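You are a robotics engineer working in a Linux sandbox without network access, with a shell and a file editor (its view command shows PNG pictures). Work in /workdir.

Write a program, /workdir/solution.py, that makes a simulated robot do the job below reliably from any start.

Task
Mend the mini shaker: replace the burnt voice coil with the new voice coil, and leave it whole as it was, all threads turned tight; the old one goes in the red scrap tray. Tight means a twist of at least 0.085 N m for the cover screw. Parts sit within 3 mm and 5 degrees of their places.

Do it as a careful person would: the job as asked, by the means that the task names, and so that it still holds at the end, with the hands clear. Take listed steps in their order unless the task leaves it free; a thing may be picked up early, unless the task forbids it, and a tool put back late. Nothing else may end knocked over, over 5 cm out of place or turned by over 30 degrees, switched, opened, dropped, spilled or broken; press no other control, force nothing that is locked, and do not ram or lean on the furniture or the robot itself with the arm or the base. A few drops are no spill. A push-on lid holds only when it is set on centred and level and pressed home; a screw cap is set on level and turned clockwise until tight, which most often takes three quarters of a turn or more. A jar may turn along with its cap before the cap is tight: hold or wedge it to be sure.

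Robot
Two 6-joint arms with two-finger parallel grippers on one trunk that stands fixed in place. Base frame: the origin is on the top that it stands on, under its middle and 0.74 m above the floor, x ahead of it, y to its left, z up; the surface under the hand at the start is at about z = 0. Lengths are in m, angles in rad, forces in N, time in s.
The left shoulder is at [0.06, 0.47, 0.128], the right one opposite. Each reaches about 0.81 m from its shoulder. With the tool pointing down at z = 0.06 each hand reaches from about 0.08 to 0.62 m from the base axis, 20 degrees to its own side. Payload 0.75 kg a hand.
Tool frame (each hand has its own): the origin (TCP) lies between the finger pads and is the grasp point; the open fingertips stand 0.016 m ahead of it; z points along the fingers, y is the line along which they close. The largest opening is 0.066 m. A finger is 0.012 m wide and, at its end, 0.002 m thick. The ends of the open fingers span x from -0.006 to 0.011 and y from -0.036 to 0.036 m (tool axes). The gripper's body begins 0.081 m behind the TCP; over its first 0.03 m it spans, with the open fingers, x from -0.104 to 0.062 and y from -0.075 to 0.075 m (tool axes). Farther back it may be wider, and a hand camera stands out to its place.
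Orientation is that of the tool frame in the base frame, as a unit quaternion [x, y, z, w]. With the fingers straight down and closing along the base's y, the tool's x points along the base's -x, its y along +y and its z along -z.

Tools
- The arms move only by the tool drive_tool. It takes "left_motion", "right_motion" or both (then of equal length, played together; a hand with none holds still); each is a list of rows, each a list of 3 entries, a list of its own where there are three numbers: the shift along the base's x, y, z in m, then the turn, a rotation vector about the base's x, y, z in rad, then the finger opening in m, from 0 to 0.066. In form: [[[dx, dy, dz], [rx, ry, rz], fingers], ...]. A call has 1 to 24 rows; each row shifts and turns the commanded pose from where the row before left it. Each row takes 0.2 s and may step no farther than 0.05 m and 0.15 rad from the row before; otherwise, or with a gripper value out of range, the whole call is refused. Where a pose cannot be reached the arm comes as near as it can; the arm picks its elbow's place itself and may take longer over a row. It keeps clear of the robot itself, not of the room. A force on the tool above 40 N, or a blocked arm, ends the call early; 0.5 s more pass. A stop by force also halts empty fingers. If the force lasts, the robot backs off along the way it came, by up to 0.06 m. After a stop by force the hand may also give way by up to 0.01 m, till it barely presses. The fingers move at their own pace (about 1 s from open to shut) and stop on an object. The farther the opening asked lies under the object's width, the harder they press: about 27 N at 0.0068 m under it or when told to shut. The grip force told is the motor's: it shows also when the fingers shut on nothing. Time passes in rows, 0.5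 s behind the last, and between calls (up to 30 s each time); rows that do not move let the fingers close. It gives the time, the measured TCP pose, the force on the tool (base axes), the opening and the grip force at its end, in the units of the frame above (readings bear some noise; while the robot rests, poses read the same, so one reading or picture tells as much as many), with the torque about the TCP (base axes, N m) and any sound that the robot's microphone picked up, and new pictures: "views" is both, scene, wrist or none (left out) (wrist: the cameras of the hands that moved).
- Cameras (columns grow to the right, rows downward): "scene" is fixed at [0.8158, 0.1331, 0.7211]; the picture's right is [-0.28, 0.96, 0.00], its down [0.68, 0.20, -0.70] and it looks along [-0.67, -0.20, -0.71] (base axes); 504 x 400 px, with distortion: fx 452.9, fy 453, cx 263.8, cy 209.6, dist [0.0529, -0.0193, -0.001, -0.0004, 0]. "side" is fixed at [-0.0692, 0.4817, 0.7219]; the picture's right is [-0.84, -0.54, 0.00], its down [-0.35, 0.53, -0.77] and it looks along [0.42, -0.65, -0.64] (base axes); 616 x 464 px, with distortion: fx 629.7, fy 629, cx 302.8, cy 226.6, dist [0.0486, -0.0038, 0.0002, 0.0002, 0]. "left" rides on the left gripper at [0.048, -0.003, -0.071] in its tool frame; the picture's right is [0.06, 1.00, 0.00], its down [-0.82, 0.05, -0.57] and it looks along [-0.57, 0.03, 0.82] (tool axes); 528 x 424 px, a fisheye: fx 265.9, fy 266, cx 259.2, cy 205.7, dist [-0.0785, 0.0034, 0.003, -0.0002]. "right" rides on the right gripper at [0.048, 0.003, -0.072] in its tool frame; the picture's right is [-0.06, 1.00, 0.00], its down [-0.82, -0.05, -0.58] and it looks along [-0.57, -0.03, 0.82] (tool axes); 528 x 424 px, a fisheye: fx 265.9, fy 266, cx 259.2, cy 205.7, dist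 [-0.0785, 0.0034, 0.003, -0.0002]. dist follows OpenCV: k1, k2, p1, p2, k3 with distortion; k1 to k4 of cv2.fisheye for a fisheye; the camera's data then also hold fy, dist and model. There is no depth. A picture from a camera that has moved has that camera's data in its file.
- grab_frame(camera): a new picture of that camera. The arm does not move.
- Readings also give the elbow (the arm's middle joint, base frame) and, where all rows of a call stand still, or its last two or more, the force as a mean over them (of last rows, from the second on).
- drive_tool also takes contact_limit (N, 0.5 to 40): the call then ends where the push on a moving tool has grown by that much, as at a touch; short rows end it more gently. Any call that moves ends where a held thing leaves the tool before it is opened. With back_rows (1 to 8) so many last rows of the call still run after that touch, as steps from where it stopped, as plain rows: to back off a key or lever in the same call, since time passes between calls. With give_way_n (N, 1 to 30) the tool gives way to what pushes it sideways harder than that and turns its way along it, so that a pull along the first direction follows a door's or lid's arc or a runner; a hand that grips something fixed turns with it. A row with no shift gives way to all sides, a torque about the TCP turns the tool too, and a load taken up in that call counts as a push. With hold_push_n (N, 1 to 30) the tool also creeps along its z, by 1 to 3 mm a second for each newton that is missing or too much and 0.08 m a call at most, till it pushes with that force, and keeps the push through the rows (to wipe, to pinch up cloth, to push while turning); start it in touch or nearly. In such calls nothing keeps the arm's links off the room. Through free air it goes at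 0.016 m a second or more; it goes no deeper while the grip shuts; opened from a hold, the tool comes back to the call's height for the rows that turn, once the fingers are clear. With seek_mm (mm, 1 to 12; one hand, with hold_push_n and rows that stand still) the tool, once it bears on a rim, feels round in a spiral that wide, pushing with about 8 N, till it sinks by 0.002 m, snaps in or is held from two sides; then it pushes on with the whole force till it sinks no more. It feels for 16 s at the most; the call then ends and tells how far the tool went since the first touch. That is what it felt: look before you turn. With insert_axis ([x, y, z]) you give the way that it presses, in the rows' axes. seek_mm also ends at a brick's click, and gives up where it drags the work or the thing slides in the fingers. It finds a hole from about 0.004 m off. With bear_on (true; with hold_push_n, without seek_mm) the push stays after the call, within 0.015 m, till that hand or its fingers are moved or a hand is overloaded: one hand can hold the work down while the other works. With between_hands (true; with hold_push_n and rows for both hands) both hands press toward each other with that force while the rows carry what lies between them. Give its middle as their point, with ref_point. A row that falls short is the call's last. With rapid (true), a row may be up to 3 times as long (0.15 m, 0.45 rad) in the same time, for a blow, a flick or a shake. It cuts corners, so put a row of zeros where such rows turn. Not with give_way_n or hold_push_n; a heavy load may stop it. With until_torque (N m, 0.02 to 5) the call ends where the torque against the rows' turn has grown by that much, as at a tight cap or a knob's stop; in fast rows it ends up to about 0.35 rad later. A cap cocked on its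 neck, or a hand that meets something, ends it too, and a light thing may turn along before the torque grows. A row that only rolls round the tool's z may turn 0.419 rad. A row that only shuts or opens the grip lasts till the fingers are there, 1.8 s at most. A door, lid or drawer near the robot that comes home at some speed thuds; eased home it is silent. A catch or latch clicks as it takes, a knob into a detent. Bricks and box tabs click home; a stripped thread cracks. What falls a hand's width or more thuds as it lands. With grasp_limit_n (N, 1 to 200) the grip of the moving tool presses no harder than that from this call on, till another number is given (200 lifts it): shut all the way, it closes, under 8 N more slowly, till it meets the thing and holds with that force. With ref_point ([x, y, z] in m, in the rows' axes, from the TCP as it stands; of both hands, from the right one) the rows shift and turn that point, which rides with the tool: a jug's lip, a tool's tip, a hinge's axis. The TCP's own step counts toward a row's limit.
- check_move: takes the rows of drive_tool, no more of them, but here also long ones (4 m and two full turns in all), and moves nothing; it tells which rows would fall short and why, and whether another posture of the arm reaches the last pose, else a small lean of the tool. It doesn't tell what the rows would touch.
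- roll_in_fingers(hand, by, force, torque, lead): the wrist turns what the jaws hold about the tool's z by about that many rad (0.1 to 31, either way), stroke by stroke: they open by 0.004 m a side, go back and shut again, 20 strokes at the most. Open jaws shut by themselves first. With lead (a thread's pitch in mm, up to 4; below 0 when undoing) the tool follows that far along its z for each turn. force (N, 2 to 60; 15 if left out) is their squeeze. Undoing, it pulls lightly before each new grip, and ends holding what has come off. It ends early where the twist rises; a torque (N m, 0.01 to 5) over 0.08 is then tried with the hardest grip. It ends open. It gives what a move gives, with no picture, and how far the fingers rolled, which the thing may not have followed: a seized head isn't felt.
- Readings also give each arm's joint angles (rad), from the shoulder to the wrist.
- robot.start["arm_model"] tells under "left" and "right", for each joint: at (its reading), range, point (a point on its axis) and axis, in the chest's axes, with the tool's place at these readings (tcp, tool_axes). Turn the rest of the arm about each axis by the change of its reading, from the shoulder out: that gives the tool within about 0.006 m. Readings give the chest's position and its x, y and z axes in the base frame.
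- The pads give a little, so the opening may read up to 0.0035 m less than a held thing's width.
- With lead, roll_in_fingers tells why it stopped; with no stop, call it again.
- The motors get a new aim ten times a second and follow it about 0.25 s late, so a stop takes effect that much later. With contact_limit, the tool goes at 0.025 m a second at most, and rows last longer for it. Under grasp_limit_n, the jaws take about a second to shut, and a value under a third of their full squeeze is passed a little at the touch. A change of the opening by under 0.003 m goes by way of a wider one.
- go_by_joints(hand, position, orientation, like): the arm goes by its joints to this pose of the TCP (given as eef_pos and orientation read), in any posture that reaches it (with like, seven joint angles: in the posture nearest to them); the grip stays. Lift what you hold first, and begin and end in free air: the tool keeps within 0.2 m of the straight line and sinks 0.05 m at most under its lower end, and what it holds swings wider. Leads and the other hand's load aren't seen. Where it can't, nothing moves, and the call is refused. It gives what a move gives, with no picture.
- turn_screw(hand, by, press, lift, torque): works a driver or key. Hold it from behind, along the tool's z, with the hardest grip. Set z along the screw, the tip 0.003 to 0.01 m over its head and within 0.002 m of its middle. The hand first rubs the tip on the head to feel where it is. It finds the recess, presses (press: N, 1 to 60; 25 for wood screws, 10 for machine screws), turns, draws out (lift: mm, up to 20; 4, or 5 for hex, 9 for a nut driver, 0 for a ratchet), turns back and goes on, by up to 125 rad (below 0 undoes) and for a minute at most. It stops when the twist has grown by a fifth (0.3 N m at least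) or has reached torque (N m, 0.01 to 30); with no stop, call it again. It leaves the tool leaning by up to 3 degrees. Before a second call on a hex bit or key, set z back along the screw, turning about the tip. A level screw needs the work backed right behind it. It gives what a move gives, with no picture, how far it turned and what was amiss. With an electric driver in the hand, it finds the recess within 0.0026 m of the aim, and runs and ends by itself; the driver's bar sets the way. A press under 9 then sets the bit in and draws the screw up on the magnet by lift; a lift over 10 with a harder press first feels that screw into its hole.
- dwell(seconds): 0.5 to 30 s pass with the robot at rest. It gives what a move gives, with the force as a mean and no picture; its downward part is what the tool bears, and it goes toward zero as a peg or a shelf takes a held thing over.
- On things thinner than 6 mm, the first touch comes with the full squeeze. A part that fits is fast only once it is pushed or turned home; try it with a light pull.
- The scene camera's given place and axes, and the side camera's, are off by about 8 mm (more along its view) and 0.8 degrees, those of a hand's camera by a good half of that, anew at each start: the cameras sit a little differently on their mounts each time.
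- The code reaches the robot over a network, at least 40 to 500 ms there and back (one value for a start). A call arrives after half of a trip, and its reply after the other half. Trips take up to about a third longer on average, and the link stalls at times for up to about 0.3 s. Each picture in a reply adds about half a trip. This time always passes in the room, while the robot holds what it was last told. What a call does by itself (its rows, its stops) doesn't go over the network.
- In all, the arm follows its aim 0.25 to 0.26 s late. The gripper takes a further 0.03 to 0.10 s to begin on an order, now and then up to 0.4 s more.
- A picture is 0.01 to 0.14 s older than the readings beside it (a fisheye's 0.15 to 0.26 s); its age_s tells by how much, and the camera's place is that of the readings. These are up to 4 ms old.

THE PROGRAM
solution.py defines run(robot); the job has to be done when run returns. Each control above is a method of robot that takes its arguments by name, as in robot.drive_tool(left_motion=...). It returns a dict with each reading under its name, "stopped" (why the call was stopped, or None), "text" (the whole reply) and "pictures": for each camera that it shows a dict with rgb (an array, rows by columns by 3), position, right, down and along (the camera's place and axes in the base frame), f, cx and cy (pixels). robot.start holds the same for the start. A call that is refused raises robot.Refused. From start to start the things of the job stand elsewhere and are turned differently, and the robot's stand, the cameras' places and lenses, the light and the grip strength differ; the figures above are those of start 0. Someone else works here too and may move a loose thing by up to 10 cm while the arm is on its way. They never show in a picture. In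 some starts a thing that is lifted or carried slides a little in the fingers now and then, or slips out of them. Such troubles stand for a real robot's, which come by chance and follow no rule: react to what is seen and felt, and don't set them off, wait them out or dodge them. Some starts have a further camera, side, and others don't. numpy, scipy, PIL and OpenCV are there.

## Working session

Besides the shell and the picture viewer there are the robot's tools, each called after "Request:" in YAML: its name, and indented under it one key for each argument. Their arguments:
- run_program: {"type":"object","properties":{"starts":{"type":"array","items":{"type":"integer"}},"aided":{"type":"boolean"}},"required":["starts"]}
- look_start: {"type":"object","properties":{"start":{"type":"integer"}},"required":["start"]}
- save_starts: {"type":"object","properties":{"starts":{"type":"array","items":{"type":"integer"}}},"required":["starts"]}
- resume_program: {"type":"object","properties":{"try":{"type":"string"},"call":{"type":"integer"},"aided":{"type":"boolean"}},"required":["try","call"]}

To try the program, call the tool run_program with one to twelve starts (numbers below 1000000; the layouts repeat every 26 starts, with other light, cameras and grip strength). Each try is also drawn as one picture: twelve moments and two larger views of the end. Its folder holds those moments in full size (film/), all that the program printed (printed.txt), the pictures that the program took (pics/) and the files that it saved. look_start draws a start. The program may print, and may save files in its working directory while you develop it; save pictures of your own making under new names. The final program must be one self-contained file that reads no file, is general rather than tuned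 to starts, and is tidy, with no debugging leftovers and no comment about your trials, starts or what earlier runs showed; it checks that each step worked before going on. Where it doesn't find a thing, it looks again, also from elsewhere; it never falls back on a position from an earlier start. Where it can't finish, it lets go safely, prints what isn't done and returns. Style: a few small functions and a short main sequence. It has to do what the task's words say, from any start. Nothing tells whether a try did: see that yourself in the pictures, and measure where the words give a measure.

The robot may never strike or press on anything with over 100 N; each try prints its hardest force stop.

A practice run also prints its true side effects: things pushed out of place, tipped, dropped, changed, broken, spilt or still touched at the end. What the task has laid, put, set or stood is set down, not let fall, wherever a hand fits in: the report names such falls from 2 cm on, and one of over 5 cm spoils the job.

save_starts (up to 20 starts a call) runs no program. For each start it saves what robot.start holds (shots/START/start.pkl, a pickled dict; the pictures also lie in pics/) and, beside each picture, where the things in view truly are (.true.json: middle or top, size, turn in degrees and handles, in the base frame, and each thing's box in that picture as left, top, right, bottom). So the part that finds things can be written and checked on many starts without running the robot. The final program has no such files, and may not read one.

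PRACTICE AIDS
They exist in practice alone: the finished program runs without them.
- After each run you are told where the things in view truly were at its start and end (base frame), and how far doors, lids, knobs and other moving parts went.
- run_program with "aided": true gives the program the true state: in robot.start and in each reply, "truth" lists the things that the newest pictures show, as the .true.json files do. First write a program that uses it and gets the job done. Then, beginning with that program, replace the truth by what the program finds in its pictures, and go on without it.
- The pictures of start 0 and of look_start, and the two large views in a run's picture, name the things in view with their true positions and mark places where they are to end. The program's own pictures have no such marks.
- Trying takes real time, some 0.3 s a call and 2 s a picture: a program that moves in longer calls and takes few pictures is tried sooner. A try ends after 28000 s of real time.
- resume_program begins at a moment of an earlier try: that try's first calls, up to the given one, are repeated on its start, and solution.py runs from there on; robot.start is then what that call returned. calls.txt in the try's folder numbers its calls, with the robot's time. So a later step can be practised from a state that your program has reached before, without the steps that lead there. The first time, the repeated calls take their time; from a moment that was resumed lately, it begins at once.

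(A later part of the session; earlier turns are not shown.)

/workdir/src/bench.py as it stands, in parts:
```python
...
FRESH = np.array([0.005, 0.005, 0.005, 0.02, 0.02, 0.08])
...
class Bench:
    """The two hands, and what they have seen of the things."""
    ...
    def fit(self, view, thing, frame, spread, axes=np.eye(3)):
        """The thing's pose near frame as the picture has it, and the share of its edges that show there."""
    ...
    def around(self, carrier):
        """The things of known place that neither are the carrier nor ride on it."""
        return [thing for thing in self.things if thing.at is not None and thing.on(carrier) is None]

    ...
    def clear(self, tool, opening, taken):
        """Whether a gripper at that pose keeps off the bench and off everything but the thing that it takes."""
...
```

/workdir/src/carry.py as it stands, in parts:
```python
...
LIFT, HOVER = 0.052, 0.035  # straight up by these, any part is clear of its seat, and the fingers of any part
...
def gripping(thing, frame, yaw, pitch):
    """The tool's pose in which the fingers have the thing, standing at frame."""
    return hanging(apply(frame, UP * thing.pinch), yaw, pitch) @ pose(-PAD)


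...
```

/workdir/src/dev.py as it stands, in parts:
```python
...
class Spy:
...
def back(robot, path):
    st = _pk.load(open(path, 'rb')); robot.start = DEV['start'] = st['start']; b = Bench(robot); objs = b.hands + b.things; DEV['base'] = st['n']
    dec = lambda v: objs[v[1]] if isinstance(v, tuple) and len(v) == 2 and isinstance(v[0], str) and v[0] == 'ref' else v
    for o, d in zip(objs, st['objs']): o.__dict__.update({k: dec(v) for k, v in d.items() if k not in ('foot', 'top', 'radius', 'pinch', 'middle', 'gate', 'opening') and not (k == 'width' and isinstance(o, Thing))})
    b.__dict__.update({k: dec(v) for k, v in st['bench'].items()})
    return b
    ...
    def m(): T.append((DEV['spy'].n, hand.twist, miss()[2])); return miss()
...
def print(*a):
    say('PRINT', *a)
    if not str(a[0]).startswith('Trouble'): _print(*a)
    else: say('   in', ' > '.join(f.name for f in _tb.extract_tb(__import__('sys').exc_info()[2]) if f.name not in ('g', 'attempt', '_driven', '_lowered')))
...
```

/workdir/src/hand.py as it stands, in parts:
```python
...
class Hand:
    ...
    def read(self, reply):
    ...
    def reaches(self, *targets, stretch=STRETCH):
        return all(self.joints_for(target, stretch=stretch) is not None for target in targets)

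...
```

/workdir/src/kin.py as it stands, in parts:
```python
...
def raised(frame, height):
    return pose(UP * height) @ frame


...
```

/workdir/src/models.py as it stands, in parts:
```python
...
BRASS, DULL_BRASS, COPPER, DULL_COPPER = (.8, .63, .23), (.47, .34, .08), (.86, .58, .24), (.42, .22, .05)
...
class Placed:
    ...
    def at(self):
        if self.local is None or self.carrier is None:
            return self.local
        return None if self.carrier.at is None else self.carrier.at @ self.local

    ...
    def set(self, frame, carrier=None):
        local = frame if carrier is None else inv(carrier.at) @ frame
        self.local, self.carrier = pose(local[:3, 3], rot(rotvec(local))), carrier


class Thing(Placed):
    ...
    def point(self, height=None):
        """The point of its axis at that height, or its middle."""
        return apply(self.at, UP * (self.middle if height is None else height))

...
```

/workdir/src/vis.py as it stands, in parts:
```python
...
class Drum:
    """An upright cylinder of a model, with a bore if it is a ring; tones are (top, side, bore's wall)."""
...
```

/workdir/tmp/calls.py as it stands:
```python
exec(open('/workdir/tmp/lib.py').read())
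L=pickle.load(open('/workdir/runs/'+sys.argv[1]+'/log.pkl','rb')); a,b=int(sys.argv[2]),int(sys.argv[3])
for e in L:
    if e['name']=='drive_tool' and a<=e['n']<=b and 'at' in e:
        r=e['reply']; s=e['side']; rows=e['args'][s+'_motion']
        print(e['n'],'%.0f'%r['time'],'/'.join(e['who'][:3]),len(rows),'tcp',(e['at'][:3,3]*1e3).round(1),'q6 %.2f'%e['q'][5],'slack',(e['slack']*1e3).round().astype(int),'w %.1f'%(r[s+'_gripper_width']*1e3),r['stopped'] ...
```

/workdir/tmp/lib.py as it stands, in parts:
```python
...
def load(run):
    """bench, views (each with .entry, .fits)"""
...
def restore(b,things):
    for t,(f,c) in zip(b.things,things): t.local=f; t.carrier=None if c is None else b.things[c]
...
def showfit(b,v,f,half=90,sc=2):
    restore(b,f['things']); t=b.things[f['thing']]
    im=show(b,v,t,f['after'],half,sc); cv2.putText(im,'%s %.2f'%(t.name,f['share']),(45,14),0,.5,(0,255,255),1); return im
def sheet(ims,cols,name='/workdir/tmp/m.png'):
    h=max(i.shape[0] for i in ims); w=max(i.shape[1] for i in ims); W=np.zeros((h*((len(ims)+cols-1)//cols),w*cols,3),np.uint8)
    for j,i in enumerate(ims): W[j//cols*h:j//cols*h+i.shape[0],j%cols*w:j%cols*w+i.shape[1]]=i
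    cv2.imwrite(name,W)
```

```bash
cd /workdir && sed -n '/STEP 7/,/\[418/p' runs/039_start32/say.txt | cut -c1-170 | head -70; python3 tmp/calls.py 039_start32 308 345
```

```text
[308 526] STEP 7 bring
[311 532]   fit new coil 0.69 at [ 204.  -318.4   11.6] yaw 177 tilt 104.7 moved [ 0.2  0.7 -0.2 -0.1 -3.3 -0.7]
[311 532] sits new coil -> False
[314 541]   fit new coil 0.71 at [ 203.  -318.    10.7] yaw 178 tilt 106.0 moved [-1.   0.4 -0.8 -0.3 -1.3  0.9]
[315 543] PRINT Trouble: the right hand was at the end of its reach.
[315 543]    in bring > stand_up > pick > move > send > drive
[318 547] recover -> None
[322 556]   fit new coil 0.76 at [ 205.  -318.2   10.4] yaw 177 tilt 107.0 moved [ 2.  -0.2 -0.3  0.3 -1.1 -1.2]
[322 556] sits new coil -> False
[326 565]   fit new coil 0.78 at [ 203.8 -318.2   11.8] yaw 177 tilt 101.6 moved [-1.3 -0.   1.4  0.1  5.4  1.2]
[334 577]   fit new coil 0.68 at [ 204.1 -317.3   64.9] yaw 177 tilt 101.3 moved [-0.   0.   0.2  0.   0.2 -0.4]
[334 577] pick new coil -> None
[344 596] lowered from [-0.9 -1.4 11.2] miss [ 0.2  0.7 -1.   0.2  0.1 -0.5]
[346 599] set_down -> None
[346 599] stand_up new coil -> None
[349 605]   fit new coil 0.70 at [ 141.7 -269.3   10.1] yaw 158 tilt 104.6 moved [ 1.6  0.1 -1.7 -1.2 -2.9 -0.1]
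[349 605] sits new coil -> False
[352 612]   fit new coil 0.84 at [ 140.8 -269.5   12. ] yaw 159 tilt 101.5 moved [-0.9 -0.2  1.9  1.1  2.9  0.7]
[359 623]   fit new coil 0.69 at [ 140.9 -268.2   64.9] yaw 158 tilt 101.4 moved [-0.5  0.1 -0.1  0.1  0.1 -0.4]
[359 623] pick new coil -> None
[368 638] lowered from [ 0.3 -0.1 12.1] miss [ 0.6  2.2 -1.3  0.3  0.  -0.1]
[370 641] set_down -> None
[370 641] stand_up new coil -> None
[373 647]   fit new coil 0.70 at [ 141.6 -267.8    9.9] yaw 158 tilt 103.6 moved [ 1.1 -0.1 -1.6 -0.9 -2.2 -0.2]
[373 647] sits new coil -> False
[376 654]   fit new coil 0.84 at [ 140.6 -267.9   11.8] yaw 159 tilt 101.5 moved [-1.  -0.1  1.8  0.7  2.   0.4]
[382 663]   fit new coil 0.68 at [ 140.6 -268.1   62.3] yaw 159 tilt 101.2 moved [-0.2  0.1  0.1  0.1  0.2 -0.3]
[382 663] pick new coil -> None
[392 680] lowered from [ 0.1 -0.1 11.6] miss [ 0.2  1.6 -1.2  0.5  0.1 -0.2]
[394 683] set_down -> None
[394 683] stand_up new coil -> None
[397 689]   fit new coil 0.74 at [ 141.7 -268.6   10.4] yaw 158 tilt 104.9 moved [ 1.5 -0.1 -1.2 -1.4 -3.6 -0.6]
[397 689] sits new coil -> False
[400 696]   fit new coil 0.83 at [ 140.6 -268.6   12. ] yaw 159 tilt 101.5 moved [-1.1 -0.   1.6  1.2  3.2  0.7]
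[406 705]   fit new coil 0.66 at [ 139.6 -270.1   61.9] yaw 159 tilt 101.5 moved [-0.3  0.2 -0.   0.1  0.2  0.1]
[406 705] pick new coil -> None
[416 722] lowered from [-1.7 -1.  12.3] miss [ 1.2  1.2 -1.4  0.4 -0.  -0.6]
[418 726] set_down -> None
309 528 move/go/inspect 3 tcp [319.8  14.8 142.8] q6 0.01 slack [ 0 12  1 -1 -1  5] w 28.3  
310 532 move/go/inspect 16 tcp [ 163.2 -330.3  137.8] q6 0.04 slack [-10  18  -7   0   2 -16] w 66.0  
312 538 move/go/pick 23 tcp [ 184.5 -319.1  139.3] q6 -1.36 slack [ 12 -11  10 -13  -4  16] w 29.0  
313 541 move/go/pick 10 tcp [ 185.  -317.9   48.2] q6 -1.02 slack [ 0 -5  7  5  1 -5] w 29.0  
315 543 move/pick/stand_up 7 tcp [ 183.8 -317.8   35. ] q6 -0.95 slack [0 0 0 0 0 0] w 29.0  
316 544 relax/recover/attempt 1 tcp [ 183.8 -317.5   34.8] q6 -0.96 slack [ 0  0 -1  2  2  2] w 39.0  
317 546 move/recover/attempt 9 tcp [ 184.1 -318.8   86.9] q6 -1.20 slack [  5   3 -17   0   8   9] w 39.0  
319 549 move/go/inspect 4 tcp [ 185.6 -318.   141.9] q6 -1.39 slack [  8   9 -13   2  14  15] w 39.0  
320 555 move/go/inspect 24 tcp [ 166.1 -328.2  134.2] q6 0.05 slack [-6 -9 -6  5 -7  0] w 66.0  
321 556 move/go/inspect 1 tcp [ 166.7 -328.4  134.2] q6 0.02 slack [ -2 -10  -5   5  -7   2] w 66.0  
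323 557 move/go/pick 2 tcp [ 165.6 -328.6  142.7] q6 0.02 slack [-5  5 -9  1 -2 -4] w 66.0  
324 563 move/go/pick 22 tcp [ 189.8 -317.5  141. ] q6 -2.16 slack [ -4   6  -7   0  -7 -11] w 29.0  
325 565 move/go/pick 6 tcp [ 189.5 -319.1   51.5] q6 -2.17 slack [-1  4  4  2 -5 -6] w 29.0  
327 567 move/pick/stand_up 6 tcp [ 189.6 -317.5   23.6] q6 -2.20 slack [ 6  5  5 -2  6  8] w 29.0  
328 569 move/settle/pick 4 tcp [ 189.5 -316.5   20. ] q6 -2.20 slack [ 5  2 10 -6  0  8] w 29.0  
329 570 trim/settle/pick 3 tcp [ 189.9 -316.9   20. ] q6 -2.19 slack [ 0  0  0  3  5 -9] w 29.0  
330 572 trim/settle/pick 3 tcp [ 188.9 -317.2   20.3] q6 -2.19 slack [-2  1  0  2  0 -3] w 29.0  
331 573 open_to/pick/stand_up 1 tcp [ 189.  -317.4   20.4] q6 -2.20 slack [-2  2  0  1 -2  2] w 10.4  
332 575 move/pick/stand_up 7 tcp [ 189.4 -316.1   40.8] q6 -2.21 slack [-2 -8 -2 -3 -3 17] w 10.4  
333 577 move/pick/stand_up 7 tcp [ 188.7 -316.8   73.1] q6 -2.20 slack [ 0 -4 -5 -5 -4  7] w 10.4  
335 579 move/go/set_down 2 tcp [ 189.4 -316.2   81.2] q6 -2.22 slack [ 0 -6 -6 -3  1 14] w 10.4  
336 582 move/go/set_down 14 tcp [ 126.2 -264.7  125.1] q6 -1.48 slack [ 4  7 -9 -2  2  4] w 10.4  
337 585 move/set_down/stand_up 10 tcp [ 125.4 -265.8   32.4] q6 -1.48 slack [-3  2  5  4 -4 -3] w 10.4  
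338 587 lower/set_down/stand_up 3 tcp [ 125.1 -266.9   30.2] q6 -1.48 slack [0 4 0 0 0 0] w 10.4  
339 588 lower/set_down/stand_up 3 tcp [ 124.8 -267.2   29.1] q6 -1.48 slack [ 1  9  0 -2  0  1] w 10.4  
340 589 lower/set_down/stand_up 3 tcp [ 124.6 -267.7   26.9] q6 -1.47 slack [ 0  8  0 -2  2 -4] w 10.4  
341 591 lower/set_down/stand_up 3 tcp [ 124.3 -268.5   25. ] q6 -1.47 slack [ 0  8  0 -2  2 -6] w 10.4  
342 592 move/lower/set_down 4 tcp [ 126.4 -264.2   22.8] q6 -1.49 slack [ 0 -4  9 -3 -4  9] w 10.4  
343 594 move/lower/set_down 4 tcp [ 126.3 -264.1   20.8] q6 -1.48 slack [ 5  7  7 -5 -1  2] w 10.4  
344 596 move/lower/set_down 4 tcp [ 126.4 -263.8   20.2] q6 -1.48 slack [ 5 11  9 -5 -6 -2] w 10.4  
345 597 relax/release/set_down 1 tcp [ 126.4 -263.8   19.7] q6 -1.49 slack [ 0 -2  0  0  2  9] w 28.3  
```

```bash
cd /workdir && sed -n '/STEP 7/,$p' runs/039_start28/say.txt | cut -c1-170 | head -30; text=1 python3 tmp/calls.py 039_start28 314 345 | cut -c1-330
```

```text
[314 596] STEP 7 bring
[319 606]   fit new coil 0.72 at [ 223.9 -281.6   12. ] yaw 171 tilt 104.6 moved [ 2.8  3.4 -3.6 -0.3 -1.6  0.1]
[319 606] sits new coil -> False
[323 616]   fit new coil 0.73 at [ 222.7 -279.3   10.9] yaw 172 tilt 103.4 moved [-1.2  2.3 -1.  -0.   1.2  0.8]
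[330 628]   fit new coil 0.63 at [ 222.6 -273.7   65.2] yaw 173 tilt 104.1 moved [-0.3  0.2  1.1 -0.3 -0.6  0.5]
[330 628] pick new coil -> None
[334 640] PRINT Trouble: the right hand was at the end of its reach.
[334 640]    in bring > stand_up > set_down > move > send > drive
[334 640] Traceback (most recent call last):
  File "solution.py", line 1474, in run
    try: main(Spy(robot))
         ~~~~^^^^^^^^^^^^
  File "solution.py", line 1403, in run
    while steps and attempt(robot, bench, *steps[0][1:]):
                    ~~~~~~~^^^^^^^^^^^^^^^^^^^^^^^^^^^^^
  File "solution.py", line 1504, in attempt
    say('STEP', k, step.__name__); r = _attempt(robot, bench, step, *things)
                                       ~~~~~~~~^^^^^^^^^^^^^^^^^^^^^^^^^^^^^
  File "solution.py", line 1369, in attempt
    recover(bench)
    ~~~~~~~^^^^^^^
  File "solution.py", line 1483, in g
    r = f(*a, **k); say(name, *[x.name for x in a if isinstance(x, Thing)], '->', r if name != 'plan' or r is None else (r[0].side, np.round(r[1:], 2))); return r
  File "solution.py", line 1358, in recover
    hand.move(hand.leaning(raised(hand.at, LIFT if hand.at[2, 3] < 0.18 else 0.0)), 0.01, free=False)
    ~~~~~~~~~^^^^^^^^^^^^^^^^^^^^^^^^^^^^^^^^^^^^^^^^^^^^^^^^^^^^^^^^^^^^^^^^^^^^^^^^^^^^^^^^^^^^^^^^
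  File "solution.py", line 652, in move
    path, aims, slack = [self.q], [], self.slack
                                      ^^^^^^^^^^
  File "solution.py", line 572, in slack
315 598 move/go/rest 3 tcp [353.5 257.6 139.4] q6 0.05 slack [ 0 -7 -8  0  6  4] w 28.5  ["left joints allow a turn about the tool's z of: [2.967, -2.967]"]
316 601 move/go/rest 12 tcp [197.5 399.9 252.3] q6 0.52 slack [-4  7 -4 -4 -2 -5] w 28.5  ["left joints allow a turn about the tool's z of: [3.491, -2.443]"]
317 604 move/go/inspect 10 tcp [ 188.4 -282.   141.6] q6 0.00 slack [ -3   0  16   1 -11  -3] w 65.9  ["right joints allow a turn about the tool's z of: [2.967, -2.967]"]
318 606 move/go/inspect 4 tcp [ 188.5 -283.1  132.2] q6 0.01 slack [-4  7  4  1  2 -6] w 65.9  ["right joints allow a turn about the tool's z of: [2.967, -2.967]"]
320 608 move/go/pick 2 tcp [ 187.8 -284.3  138.8] q6 -0.00 slack [  3   1 -15  -4  11  10] w 65.9  ["right joints allow a turn about the tool's z of: [2.967, -2.967]"]
321 613 move/go/pick 22 tcp [ 203.6 -279.5  138.4] q6 -1.31 slack [ 0  2  8 -8 -3 -2] w 28.9  ["right joints allow a turn about the tool's z of: [4.363, -1.745]"]
322 616 move/go/pick 9 tcp [ 203.9 -277.2   52.6] q6 -1.02 slack [-6 13  7  1  2  0] w 28.9  ["right joints allow a turn about the tool's z of: [4.014, -1.92]"]
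324 619 move/pick/stand_up 7 tcp [ 204.2 -276.7   17.8] q6 -0.89 slack [ 5 -4 11 -2  3  5] w 28.9  ["right joints allow a turn about the tool's z of: [3.84, -2.094]"]
325 620 move/settle/pick 4 tcp [ 204.  -275.9   15.7] q6 -0.86 slack [1 6 9 2 1 0] w 28.9  ["right joints allow a turn about the tool's z of: [3.84, -2.094]"]
326 622 trim/settle/pick 3 tcp [ 203.7 -275.4   15.8] q6 -0.86 slack [-2  0  0  5  1 -7] w 28.9  ["right joints allow a turn about the tool's z of: [3.84, -2.094]"]
327 624 open_to/pick/stand_up 1 tcp [ 203.6 -275.4   15.8] q6 -0.87 slack [-2  0  0 -2  0  9] w 10.7  ["right joints allow a turn about the tool's z of: [3.84, -2.094]"]
328 626 move/pick/stand_up 6 tcp [ 203.7 -272.    35.5] q6 -0.97 slack [ -2 -12  -3   3   5   4] w 10.7  ["right joints allow a turn about the tool's z of: [4.014, -2.094]"]
329 628 move/pick/stand_up 7 tcp [ 203.2 -272.2   68.7] q6 -1.10 slack [-2 -6 -3 -2  4  1] w 10.7  ["right joints allow a turn about the tool's z of: [4.014, -1.92]"]
331 631 move/go/set_down 6 tcp [ 204.7 -272.   145.5] q6 -1.34 slack [  2  -9 -11   5  -2   1] w 10.7  ["right joints allow a turn about the tool's z of: [4.363, -1.571]"]
332 636 move/go/set_down 24 tcp [ 291.2 -453.2  152. ] q6 0.17 slack [ 15  10   8 -36   3  46] w 10.7  ["right joints allow a turn about the tool's z of: [2.793, -3.142]"]
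333 639 move/go/set_down 8 tcp [ 315.7 -499.1  154.7] q6 -0.04 slack [  4   0  -7 -34  -4  32] w 10.7  ["right joints allow a turn about the tool's z of: [3.142, -3.142]"]
334 640 move/set_down/stand_up 10 tcp [ 314.9 -497.8  117.4] q6 -0.03 slack [0 0 0 0 0 0] w 10.7  ["right hand out of reach, approached as far as the arm can: row 4 (row 4: the arm can't take that pose from this posture; short by 0.003 m and 0.0 rad)", "right joints allow a turn about the tool's z of: [2.443, -2.618]"]
```

```bash
cd /workdir && cat > tmp/q1.py <<'E'
exec(open('/workdir/tmp/lib.py').read())
b=Bench(_R); print(b.right.chain.limits.T); print(b.right.chain.points, b.right.chain.axes, b.right.wrist)
for run,a,z in (('039_start32',312,316),('039_start28',321,334)):
    L=pickle.load(open(f'/workdir/runs/{run}/log.pkl','rb'))
    for e in L:
        if 'N' in e and a<=e['N']<=z:
            print(e['N'],e['q'],(e['at'][:3,3]*1e3).round(),e['reply'][e['side']+'_elbow'],[l for l in e['reply']['text'].split('\n') if 'reach' in l])
E
python3 tmp/q1.py; grep -rl check_move runs/*/calls.txt | head
```

```text
[[-3.05 -1.82  0.03 -3.05 -1.83 -3.05]
 [ 3.05  1.22  3.11  3.05  2.2   3.05]]
[[ 0.06 -0.47  0.08]
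 [ 0.06 -0.47  0.13]
 [ 0.13 -0.39  0.41]
 [ 0.26 -0.23  0.42]
 [ 0.32 -0.15  0.43]
 [ 0.32 -0.15  0.33]] [[ 0.    0.    1.  ]
 [-0.78  0.63  0.  ]
 [-0.78  0.63  0.  ]
 [ 0.63  0.77  0.06]
 [-0.78  0.63  0.  ]
 [-0.01 -0.01 -1.  ]] [-0.  -0.  -0.2]
312 [ 1.49 -0.6   2.53 -0.67  1.27 -1.36] [ 185. -319.  139.] [0.05, -0.5911, 0.409] []
313 [ 1.5  -0.34  2.73 -0.83  0.92 -1.02] [ 185. -318.   48.] [0.0571, -0.5151, 0.4311] []
315 [ 1.51 -0.29  2.75 -0.88  0.87 -0.95] [ 184. -318.   35.] [0.058, -0.4978, 0.4328] ["right hand out of reach, approached as far as the arm can: row 4 (row 4: the arm would meet the robot's body; short by 0.008 m and 0.0 rad)"]
316 [ 1.51 -0.29  2.75 -0.88  0.87 -0.96] [ 184. -317.   35.] [0.058, -0.4978, 0.4328] []
321 [ 1.41 -0.4   2.4  -0.63  1.25 -1.31] [ 204. -280.  138.] [0.0499, -0.531, 0.4281] []
322 [ 1.42 -0.19  2.56 -0.78  0.95 -1.02] [ 204. -277.   53.] [0.0601, -0.4671, 0.4341] []
324 [ 1.41 -0.05  2.6  -0.87  0.84 -0.89] [ 204. -277.   18.] [0.0671, -0.4271, 0.431] []
325 [ 1.42 -0.05  2.6  -0.89  0.83 -0.86] [ 204. -276.   16.] [0.0669, -0.4248, 0.431] []
326 [ 1.42 -0.05  2.6  -0.89  0.83 -0.86] [ 204. -275.   16.] [0.0669, -0.4248, 0.431] []
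327 [ 1.42 -0.05  2.6  -0.89  0.83 -0.87] [ 204. -275.   16.] [0.0669, -0.4248, 0.431] []
328 [ 1.42 -0.12  2.57 -0.83  0.88 -0.97] [ 204. -272.   36.] [0.0641, -0.4459, 0.433] []
329 [ 1.42 -0.23  2.53 -0.75  0.99 -1.1 ] [ 203. -272.   69.] [0.058, -0.4811, 0.434] []
331 [ 1.42 -0.4   2.38 -0.65  1.25 -1.34] [ 205. -272.  146.] [0.051, -0.5311, 0.428] []
332 [ 0.31 -0.99  2.81 -0.62  0.51  0.17] [ 291. -453.  152.] [-0.148, -0.5369, 0.342] []
333 [-0.12 -0.89  2.82  0.03  0.21 -0.04] [ 316. -499.  155.] [-0.1341, -0.447, 0.3629] []
334 [-0.11 -0.77  2.91  0.03  0.   -0.03] [ 315. -498.  117.] [-0.1071, -0.4521, 0.384] ["right hand out of reach, approached as far as the arm can: row 4 (row 4: the arm can't take that pose from this posture; short by 0.003 m and 0.0 rad)"]
```

```bash
cd /workdir && cat > tmp/q2.py <<'E'
exec(open('/workdir/tmp/lib.py').read())
ims=[]
for run,ns in (('039_start29',(332,)),('039_start28',(319,323,330)),('039_start32',(311,314,334))):
    b,V=load(run)
    for v in V:
        if v.n in ns: ims.append(showfit(b,v,v.fits[0],130,1.5))
sheet(ims,4)
E
python3 tmp/q2.py
```

```text
(no output)
```

View /workdir/tmp/m.png

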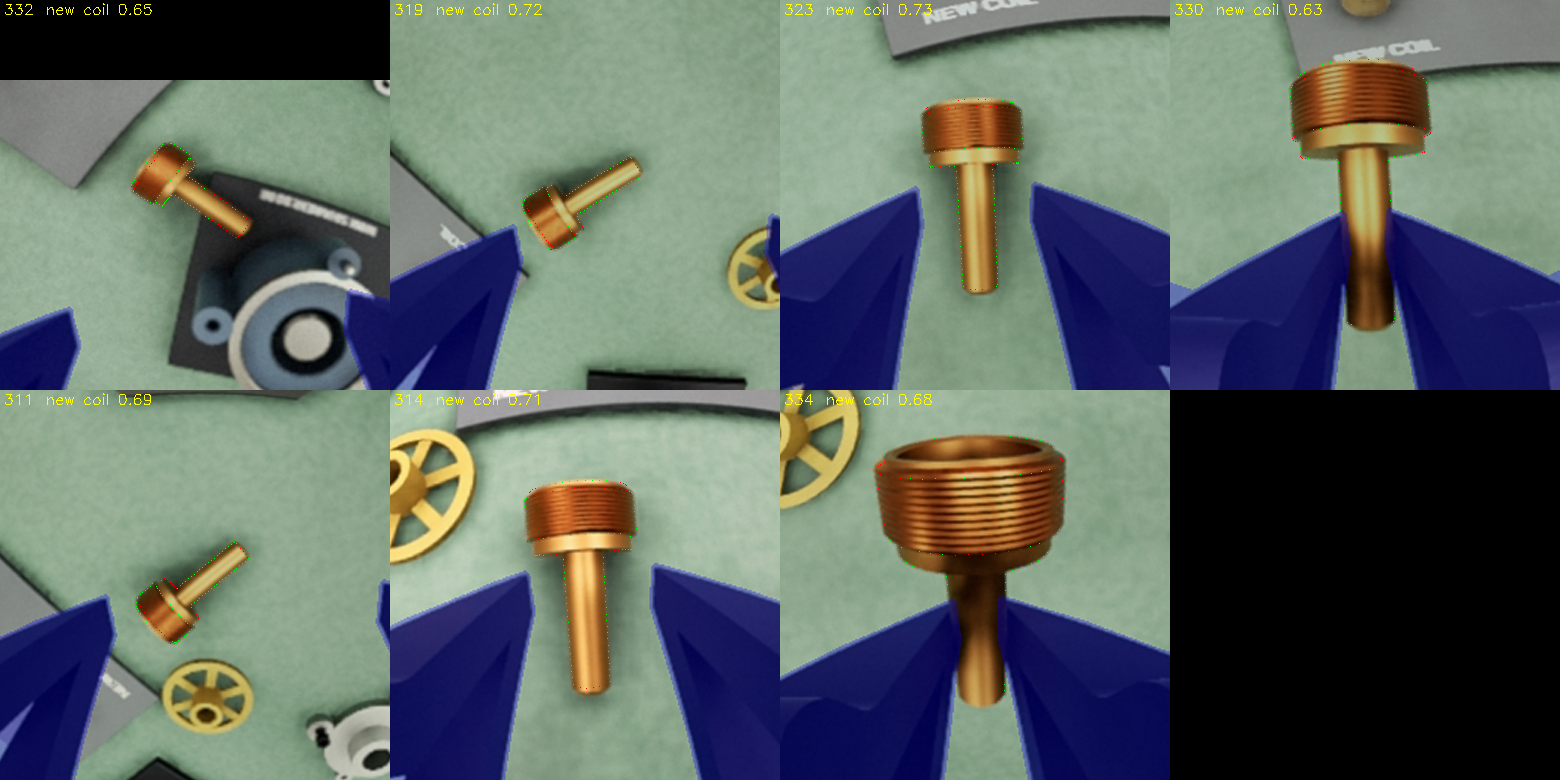

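```bash
cd /workdir && cp solution.py tmp/sol_039.py && cat > solution.py <<'E'
def run(robot):
    z=[[0,0,0],[0,0,0],0.0]
    for lim in (8,5,3,2,1.5,1):
        r=robot.drive_tool(right_motion=[z]*8, grasp_limit_n=lim, views="wrist")
        print(lim,r['right_gripper_width'],r['right_gripper_force'],r['stopped'])
    up=[[0,0,.015],[0,0,0],0.0]; dn=[[0,0,-.015],[0,0,0],0.0]
    r=robot.drive_tool(right_motion=[up,dn]*6, grasp_limit_n=1, views="wrist")
    print(r['right_gripper_width'],r['right_gripper_force'],r['stopped'])
E
```

```text
(no output)
```

Request:
resume_program:
  try: "039_start32"
  call: 334

```text
start 32: the program ran to its end; ended at 596 s after 7 calls; force stops 0; side effects: ms coil is still touched; picture: runs/040_start32/film.png
truly, at the start (base frame, m): mini shaker body middle [0.383, -0.185, 0.038], turned -87.0 degrees; new voice coil middle [0.206, -0.325, 0.012], turned 98.0 degrees; flexure ring middle [0.383, -0.185, 0.072], turned -87.0 degrees; shaker cover middle [0.383, -0.185, 0.079], turned -87.0 degrees; cover screw middle [0.38, -0.141, 0.07], turned -87.0 degrees; cover screw middle [0.385, -0.229, 0.07], turned -87.0 degrees; burnt voice coil middle [0.383, -0.185, 0.074], turned -87.0 degrees; red scrap tray top [0.327, 0.002, 0.004], turned 112.0 degrees; t-handle hex key middle [0.37, -0.405, 0.059], turned 0.0 degrees; red scrap tray middle [0.327, 0.002, 0.015], turned 112.0 degrees; spares board middle [0.35, -0.365, 0.02], turned -90.0 degrees; orange t-shirt middle [0.621, -0.427, 0.03], its own corners (two of the hem, then the upper outer ends) [[0.589, -0.438, 0.009], [0.614, -0.445, 0.001], [0.679, -0.513, 0.001], [0.594, -0.327, 0.002]], the middle of its top edge [0.664, -0.41,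 0.002], 22% lying open; red lead middle [0.462, -0.571, 0.003]; yellow lead middle [0.462, -0.595, 0.003]; shaker leaflet middle [0.601, -0.088, 0.133], turned -90.0 degrees; green lead middle [0.462, -0.618, 0.003]
truly, at the end (base frame, m): mini shaker body middle [0.381, -0.185, 0.038], turned -87.0 degrees; new voice coil middle [0.21, -0.32, 0.071], turned 99.0 degrees; flexure ring middle [0.259, -0.263, 0.01], turned -82.0 degrees; shaker cover middle [0.197, -0.156, 0.012], turned -61.0 degrees; cover screw middle [0.176, -0.117, 0.011], turned 133.0 degrees; cover screw middle [0.218, -0.195, 0.011], turned 151.0 degrees; burnt voice coil middle [0.328, 0.003, 0.035], turned -69.0 degrees; red scrap tray top [0.327, 0.002, 0.004], turned 112.0 degrees; spares board middle [0.35, -0.365, 0.02], turned -90.0 degrees; t-handle hex key middle [0.37, -0.405, 0.059], turned 0.0 degrees; red plug middle [0.219, -0.572, 0.007], turned 90.0 degrees; blue shop towel middle [0.35, 0.438, 0.016], its own corners [[0.361, 0.476, 0.001], [0.429, 0.432, 0.019], [0.403, 0.453, 0.019], [0.229, 0.484, 0.001]], 29% lying open; yellow plug middle [0.219, -0.596, 0.007], turned 90.0 degrees; red scrap tray middle [0.327, 0.002, 0.015], turned 112.0 degrees; red lead middle [0.462, -0.571, 0.003]; blue lead middle [0.462, -0.642, 0.003]
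8 0.0111 8.8 None
5 0.0111 6.7 None
3 0.0113 4.0 None
2 0.0113 3.5 None
1.5 0.0113 4.0 None
1 0.0113 3.8 None
0.0113 3.2 None
```

```bash
cd /workdir && ls runs/040_start32/pics | tail -16; cat > tmp/tail.py <<'E'
import sys,glob,os,cv2,numpy as np
run,n=sys.argv[1],int(sys.argv[2]); sc=float(sys.argv[3]) if len(sys.argv)>3 else .7
F=sorted(glob.glob(f'/workdir/runs/{run}/pics/*.png'),key=lambda f:int(os.path.basename(f).split('_')[0]))[-n:]
I=[cv2.resize(cv2.imread(f),None,fx=sc,fy=sc,interpolation=cv2.INTER_AREA) for f in F]
for i,f in zip(I,F): cv2.putText(i,os.path.basename(f),(3,14),0,.5,(0,255,255),1)
h=max(i.shape[0] for i in I); w=max(i.shape[1] for i in I); c=min(4,n); W=np.zeros((h*((n+c-1)//c),w*c,3),np.uint8)
for j,i in enumerate(I): W[j//c*h:j//c*h+i.shape[0],j%c*w:j%c*w+i.shape[1]]=i
cv2.imwrite('/workdir/tmp/m.png',W)
E
python3 tmp/tail.py 040_start32 7
```

```text
380_right.json
380_right.png
381_right.json
381_right.png
382_right.json
382_right.png
383_right.json
383_right.png
384_right.json
384_right.png
385_right.json
385_right.png
386_right.json
386_right.png
388_right.json
388_right.png
```

View /workdir/tmp/m.png

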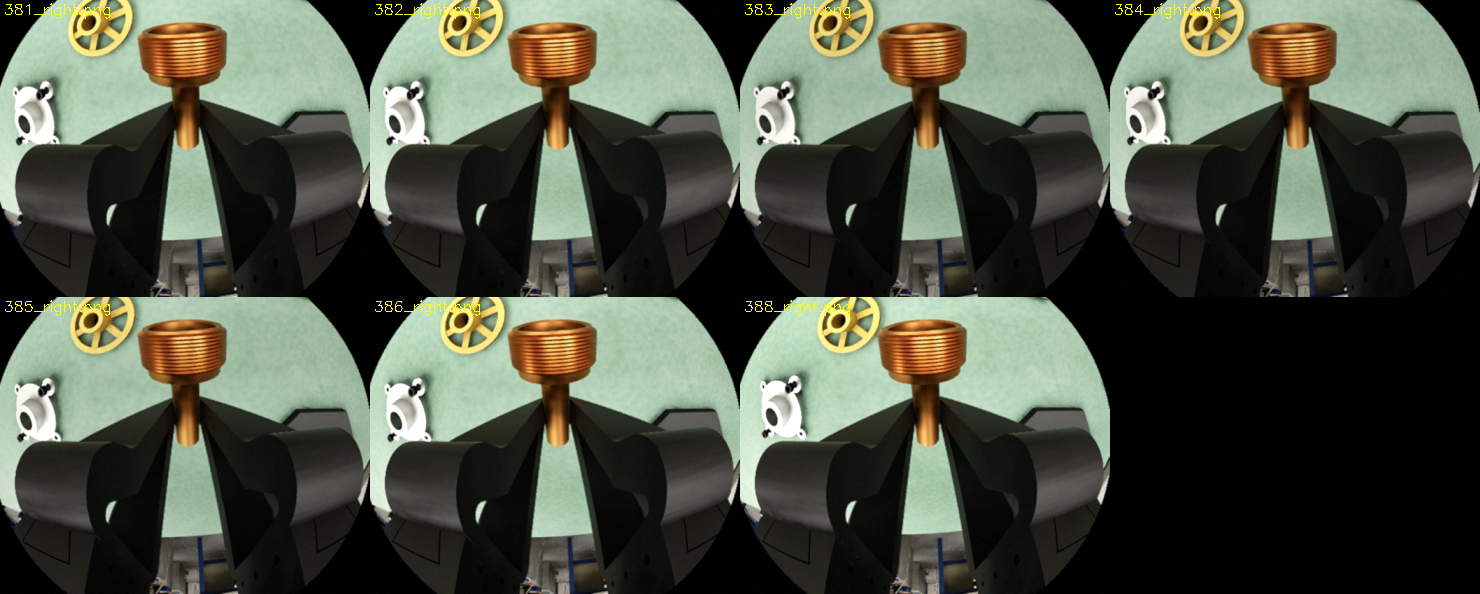

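```bash
cd /workdir && cat > tmp/off.py <<'E'
import pickle,sys,os
os.chdir('/workdir/tmp')
for f in 'kin vis models hand bench carry screws main dev'.split(): exec(open(f'/workdir/src/{f}.py').read())
print=_print
def say(*a): pass
class _F: pass
def state(run,k): return back(_F(),f'/workdir/runs/{run}/state_{k}.pkl')
E
cat > tmp/q3.py <<'E'
exec(open('/workdir/tmp/off.py').read())
b=state('039_start29',7); c=b.new_coil; h=b.right
L=pickle.load(open('/workdir/runs/039_start29/log.pkl','rb')); f=[e for e in L if e['name']=='fit' and e['n']==332][0]; c.set(f['after'])
print(c.point(.043),c.point(.103),b.shaker.point(),np.degrees(c.tilt))
for pinch in (.085,.073):
  c.pinch=pinch
  for flip in (0,np.pi):
    for pitch in (-.6,-.4,-.2,0,.2,.4,.6):
        t=raised(gripping(c,c.at,np.arctan2(c.at[1,2],c.at[0,2])+flip,pitch),.0015)
        bad=[]
        for th in b.around(c):
            b2=type('B',(),{'around':lambda s,x:[th]})()
            if not Bench.clear(b2,t,c.opening,c): bad.append(th.name)
        print(pinch,round(flip,1),pitch,h.reaches(raised(t,LIFT)),h.reaches(t),bad)
E
python3 tmp/q3.py
```

```text
[ 0.31 -0.21  0.01] [ 0.3  -0.16  0.01] [ 0.31 -0.11  0.04] 91.39517068841089
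0.085 0 -0.6 True True ['shaker']
0.085 0 -0.4 True True ['shaker']
0.085 0 -0.2 True True ['shaker']
0.085 0 0 True True ['shaker']
0.085 0 0.2 True True ['shaker']
0.085 0 0.4 True True ['shaker']
0.085 0 0.6 True True ['shaker']
0.085 3.1 -0.6 True True ['shaker']
0.085 3.1 -0.4 True True ['shaker']
0.085 3.1 -0.2 True True ['shaker']
0.085 3.1 0 True True ['shaker']
0.085 3.1 0.2 True True ['shaker']
0.085 3.1 0.4 True True ['shaker']
0.085 3.1 0.6 True True ['shaker']
0.073 0 -0.6 True True ['shaker']
0.073 0 -0.4 True True ['shaker']
0.073 0 -0.2 True True ['shaker']
0.073 0 0 True True ['shaker']
0.073 0 0.2 True True ['shaker']
0.073 0 0.4 True True ['shaker']
0.073 0 0.6 True True ['shaker']
0.073 3.1 -0.6 True True ['shaker', 'hex key']
0.073 3.1 -0.4 True True ['shaker']
0.073 3.1 -0.2 True True ['shaker']
0.073 3.1 0 True True ['shaker']
0.073 3.1 0.2 True True ['shaker']
0.073 3.1 0.4 True True ['shaker']
0.073 3.1 0.6 True True ['shaker']
```

```bash
cd /workdir && cat > tmp/q4.py <<'E'
import pickle,glob,numpy as np
np.set_printoptions(precision=2,suppress=True)
for d in sorted(glob.glob('/workdir/runs/039_start*')):
    L=pickle.load(open(d+'/log.pkl','rb')); Q=[e for e in L if 'N' in e]
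    a=min(Q,key=lambda e:abs(e['q'][4])); b=max(Q,key=lambda e:e['q'][2])
    print(d[-8:],'min q5',a['q'],a['who'][:4],'max q3',b['q'],b['who'][:4])
E
python3 tmp/q4.py; ls runs/039_start32 runs/039_start32/film | head -40
```

```text
_start28 min q5 [-0.11 -0.77  2.91  0.03  0.   -0.03] ['move', 'set_down', 'stand_up'] max q3 [-0.11 -0.77  2.91  0.03  0.   -0.03] ['move', 'set_down', 'stand_up']
_start29 min q5 [ 1.25 -0.    2.3  -0.03  0.8  -0.34] ['lower', 'sink', 'put'] max q3 [ 1.25 -0.    2.3  -0.03  0.8  -0.34] ['lower', 'sink', 'put']
_start30 min q5 [ 0.8   0.18  2.   -0.01  0.55 -0.04] ['trim', 'settle', 'sink', 'put'] max q3 [ 1.03 -0.05  2.38 -0.07  0.77  0.08] ['trim', 'settle', 'sink', 'put']
_start32 min q5 [ 1.26 -0.18  2.55 -0.05  0.74 -1.5 ] ['relax', 'release', 'set_down', 'stand_up'] max q3 [ 1.51 -0.29  2.75 -0.88  0.87 -0.96] ['relax', 'recover', 'attempt', 'attempt']
_start37 min q5 [1.17 0.04 2.24 0.04 0.84 0.13] ['open_to', 'pick', 'transfer', 'bring'] max q3 [ 0.36 -0.13  2.33  0.04  0.95 -0.01] ['lower', 'sink', 'put']
_start47 min q5 [0.79 0.07 2.17 0.03 0.45 0.1 ] ['relax', 'release', 'put', 'transfer'] max q3 [ 0.2  -0.4   2.45 -0.23  0.67  0.46] ['move', 'settle', 'pick', 'take_key']
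runs/039_start32:
calls.txt
film
film.png
log.pkl
pics
printed.txt
say.txt
solution.py
state_1.pkl
state_2.pkl
state_3.pkl
state_4.pkl
state_5.pkl
state_6.pkl
state_7.pkl
state_9.pkl

runs/039_start32/film:
00_0s.png
01_59s.png
02_96s.png
03_153s.png
04_218s.png
05_344s.png
06_476s.png
07_698s.png
08_818s.png
09_1007s.png
10_1178s.png
11_1441s.png
```

View /workdir/runs/040_start32/film.png

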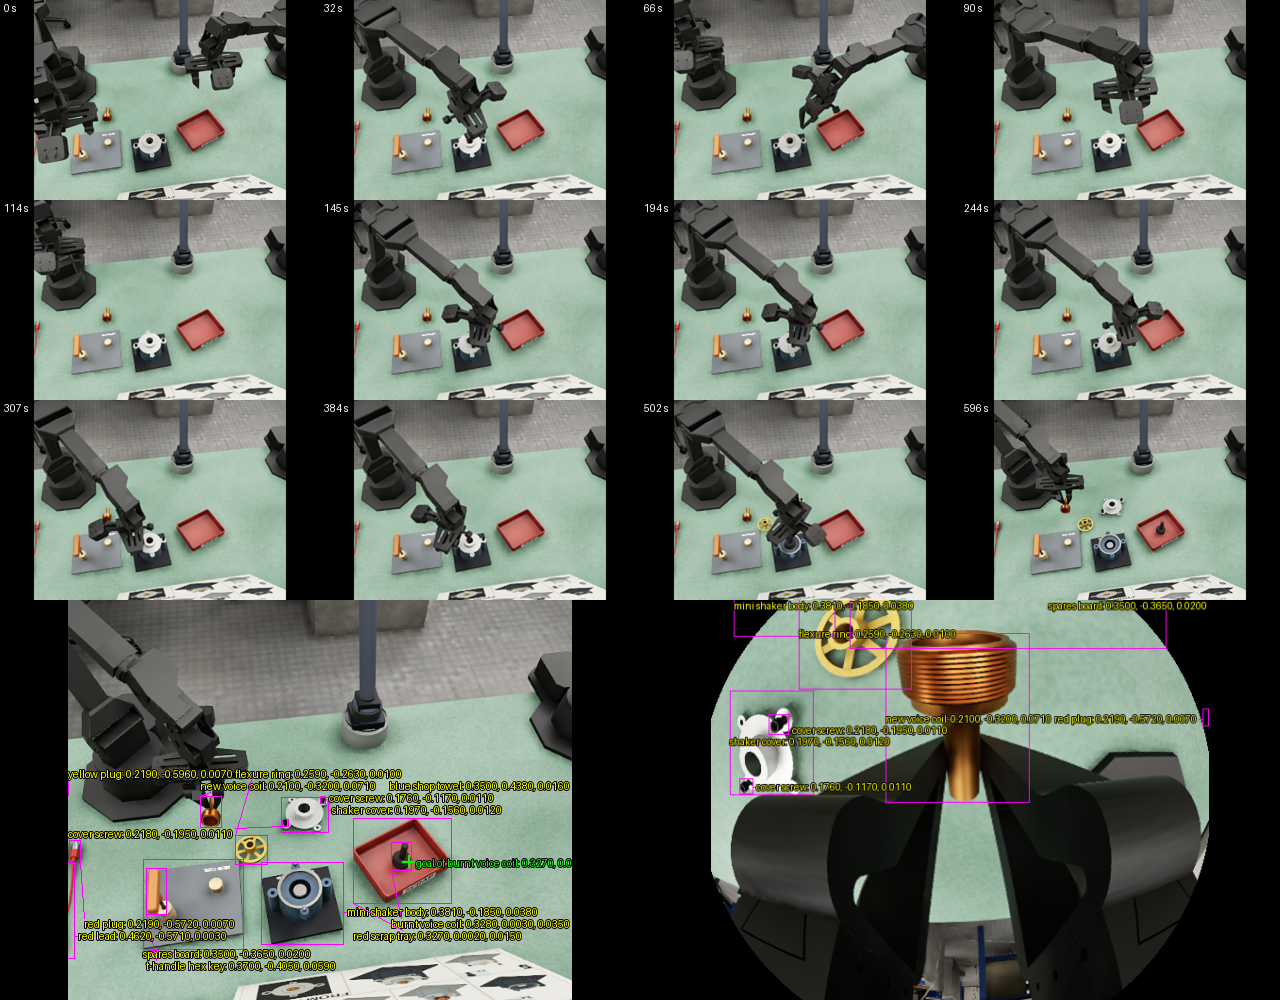

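```bash
cd /workdir && cat > tmp/q2.py <<'E'
exec(open('/workdir/tmp/lib.py').read())
ims=[]
for run,ns in (('039_start29',(332,)),('039_start28',(319,323,330)),('039_start32',(311,349,352,334))):
    b,V=load(run)
    for v in V:
        if v.n in ns: ims.append(showfit(b,v,v.fits[0],65 if v.n not in(330,334) else 130,3 if v.n not in(330,334) else 1.5))
sheet(ims,4)
E
python3 tmp/q2.py; grep -h "fit new coil" runs/039_start{28,29,32}/say.txt | awk '{print $1,$6,$(NF-8),$(NF-7)}' | head -0; for s in 28 29 32; do sed -n '/STEP 1/,/STEP 2/p' runs/039_start$s/say.txt | grep "new coil" | cut -c1-100 | awk '$6>0.5'; done
```

```text
[30 71]   fit new coil 0.86 at [ 221.7 -284.5   13.9] yaw 169 tilt 103.5 moved [-2.3  0.2  1.5 -1.  
[30 71]   fit new coil 0.84 at [ 221.8 -285.2   15.8] yaw 169 tilt 105.6 moved [ -1.7   0.7   3.4   
[30 71]   fit new coil 0.87 at [ 221.3 -285.    15.4] yaw 171 tilt 103.4 moved [ -2.    2.3   3.    
[30 71]   fit new coil 0.84 at [ 222.  -284.6   13.9] yaw 168 tilt 104.6 moved [-1.8 -1.3  1.5 -4.3 
[30 71]   fit new coil 0.87 at [ 221.1 -285.1   15.6] yaw 171 tilt 103.0 moved [-0.2 -0.1  0.2  0.1 
[36 77]   fit new coil 0.73 at [ 311.  -182.6   10.7] yaw 94 tilt 100.0 moved [ 0.5 -1.2 -1.7  2.8  
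[36 77]   fit new coil 0.65 at [ 310.8 -182.5   11.4] yaw 96 tilt 99.1 moved [ 1.6 -1.3 -1.   4.  -1
[36 77]   fit new coil 0.65 at [ 311.7 -182.8   10.2] yaw 92 tilt 99.8 moved [-0.2 -1.4 -2.2  3.4  3
[36 77]   fit new coil 0.74 at [ 311.6 -182.8    9.5] yaw 95 tilt 98.7 moved [ 0.6 -0.1 -1.1  1.3  0
[36 79]   fit new coil 0.91 at [ 204.2 -319.3   12.5] yaw 176 tilt 104.8 moved [ 0.2  0.9  0.1  0.9 
[36 79]   fit new coil 0.80 at [ 204.  -318.9   10.8] yaw 176 tilt 101.5 moved [ 0.2  0.1 -1.6 -2.5 
[36 79]   fit new coil 0.96 at [ 203.9 -319.6   13.6] yaw 177 tilt 104.7 moved [  0.    1.8   1.2   
[36 79]   fit new coil 0.80 at [ 203.8 -319.1   11.8] yaw 177 tilt 101.4 moved [-0.2  0.5 -1.8  0.1 
```

View /workdir/tmp/m.png

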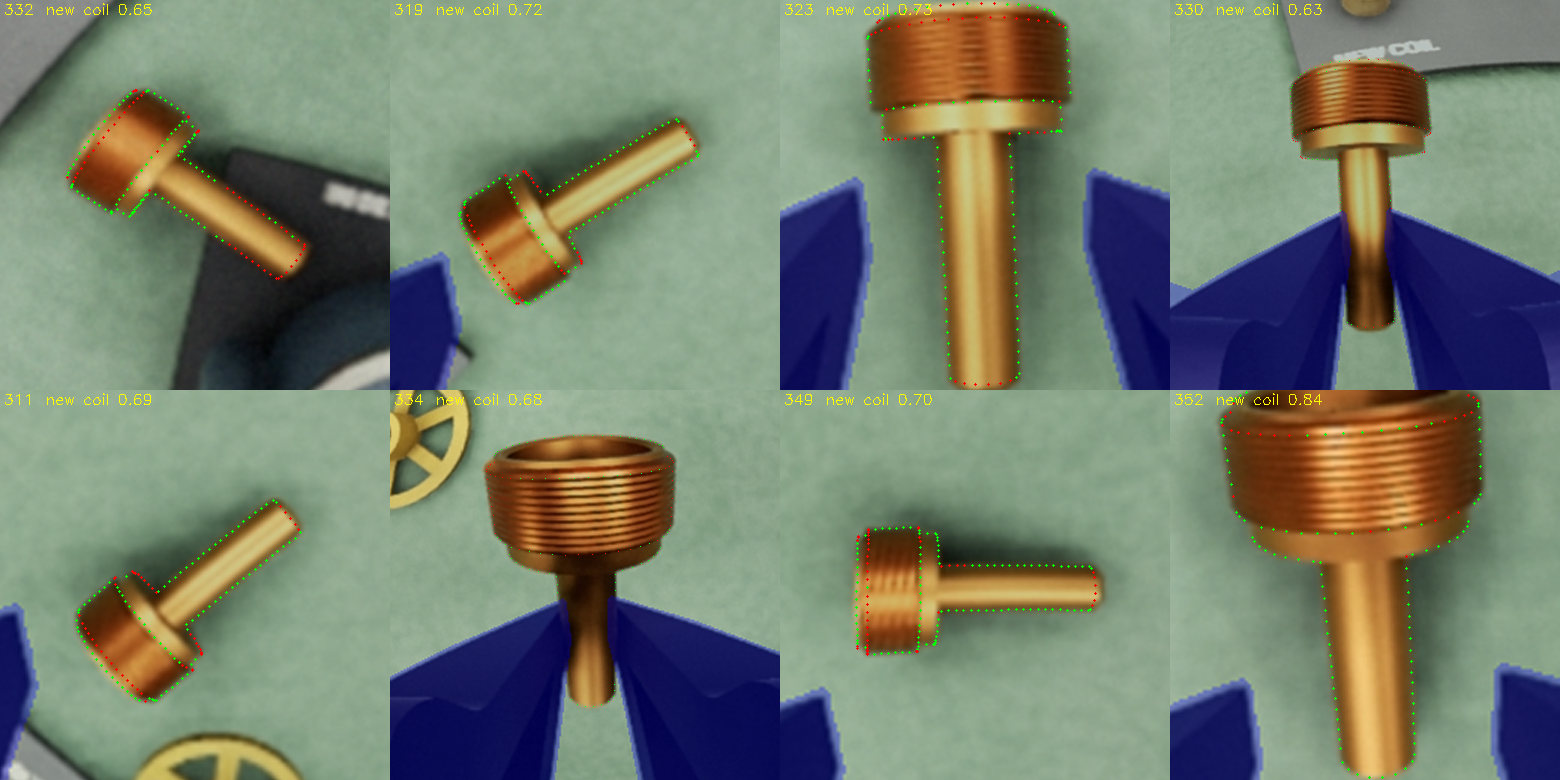

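```bash
cd /workdir && cat > tmp/q5.py <<'E'
exec(open('/workdir/tmp/lib.py').read())
S=[]
for run in ('039_start29','039_start28','039_start32','039_start37','039_start47','039_start30'):
    b,V=load(run); k=0
    for v in V:
        F=[f for f in v.fits if f['thing']==4 and f['share']>.55]
        if F and k<7: S.append((b,v,max(F,key=lambda f:f['share']))); k+=1
def score(wl,foot,top,rs,ftone):
    out=[]
    for b,v,f in S:
        restore(b,f['things']); c=b.new_coil
        sh=lambda stem:[Drum(0,0,.0162,wl,.058,(COPPER,DULL_COPPER)),Drum(0,0,.0145,foot,.05,(ftone,ftone)),Drum(0,0,.0145,.05,.0625,(COPPER,COPPER)),Drum(0,0,rs,.0625,top,(COPPER,stem))]
        c.solids=sh(DULL_COPPER); c.fallen=sh(COPPER)
        out.append((f['after'][2,2]<.5,b.fit(v,c,f['after'],FRESH)[1]))
    o=np.array(out); L=o[o[:,0]>0,1]; U=o[o[:,0]==0,1]
    print(wl,foot,top,rs,ftone is COPPER,'lying %.2f min %.2f  upright %.2f min %.2f'%(L.mean(),L.min(),U.mean(),U.min()))
for a in [(.0455,.043,.103,.0059,COPPER),(.0455,.043,.103,.0059,DULL_COPPER),(.0455,.043,.104,.0059,DULL_COPPER),(.0445,.043,.104,.0059,DULL_COPPER),(.0445,.0425,.104,.0059,DULL_COPPER),(.044,.0425,.104,.0057,DULL_COPPER),(.045,.042,.1035,.0057,DULL_COPPER)]: score(*a)
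E
python3 tmp/q5.py
```

```text
0.0455 0.043 0.103 0.0059 True lying 0.70 min 0.59  upright 0.88 min 0.74
0.0455 0.043 0.103 0.0059 False lying 0.76 min 0.62  upright 0.88 min 0.74
0.0455 0.043 0.104 0.0059 False lying 0.78 min 0.63  upright 0.87 min 0.73
0.0445 0.043 0.104 0.0059 False lying 0.81 min 0.67  upright 0.87 min 0.68
0.0445 0.0425 0.104 0.0059 False lying 0.77 min 0.55  upright 0.87 min 0.68
0.044 0.0425 0.104 0.0057 False lying 0.77 min 0.51  upright 0.86 min 0.61
0.045 0.042 0.1035 0.0057 False lying 0.68 min 0.55  upright 0.87 min 0.67
```

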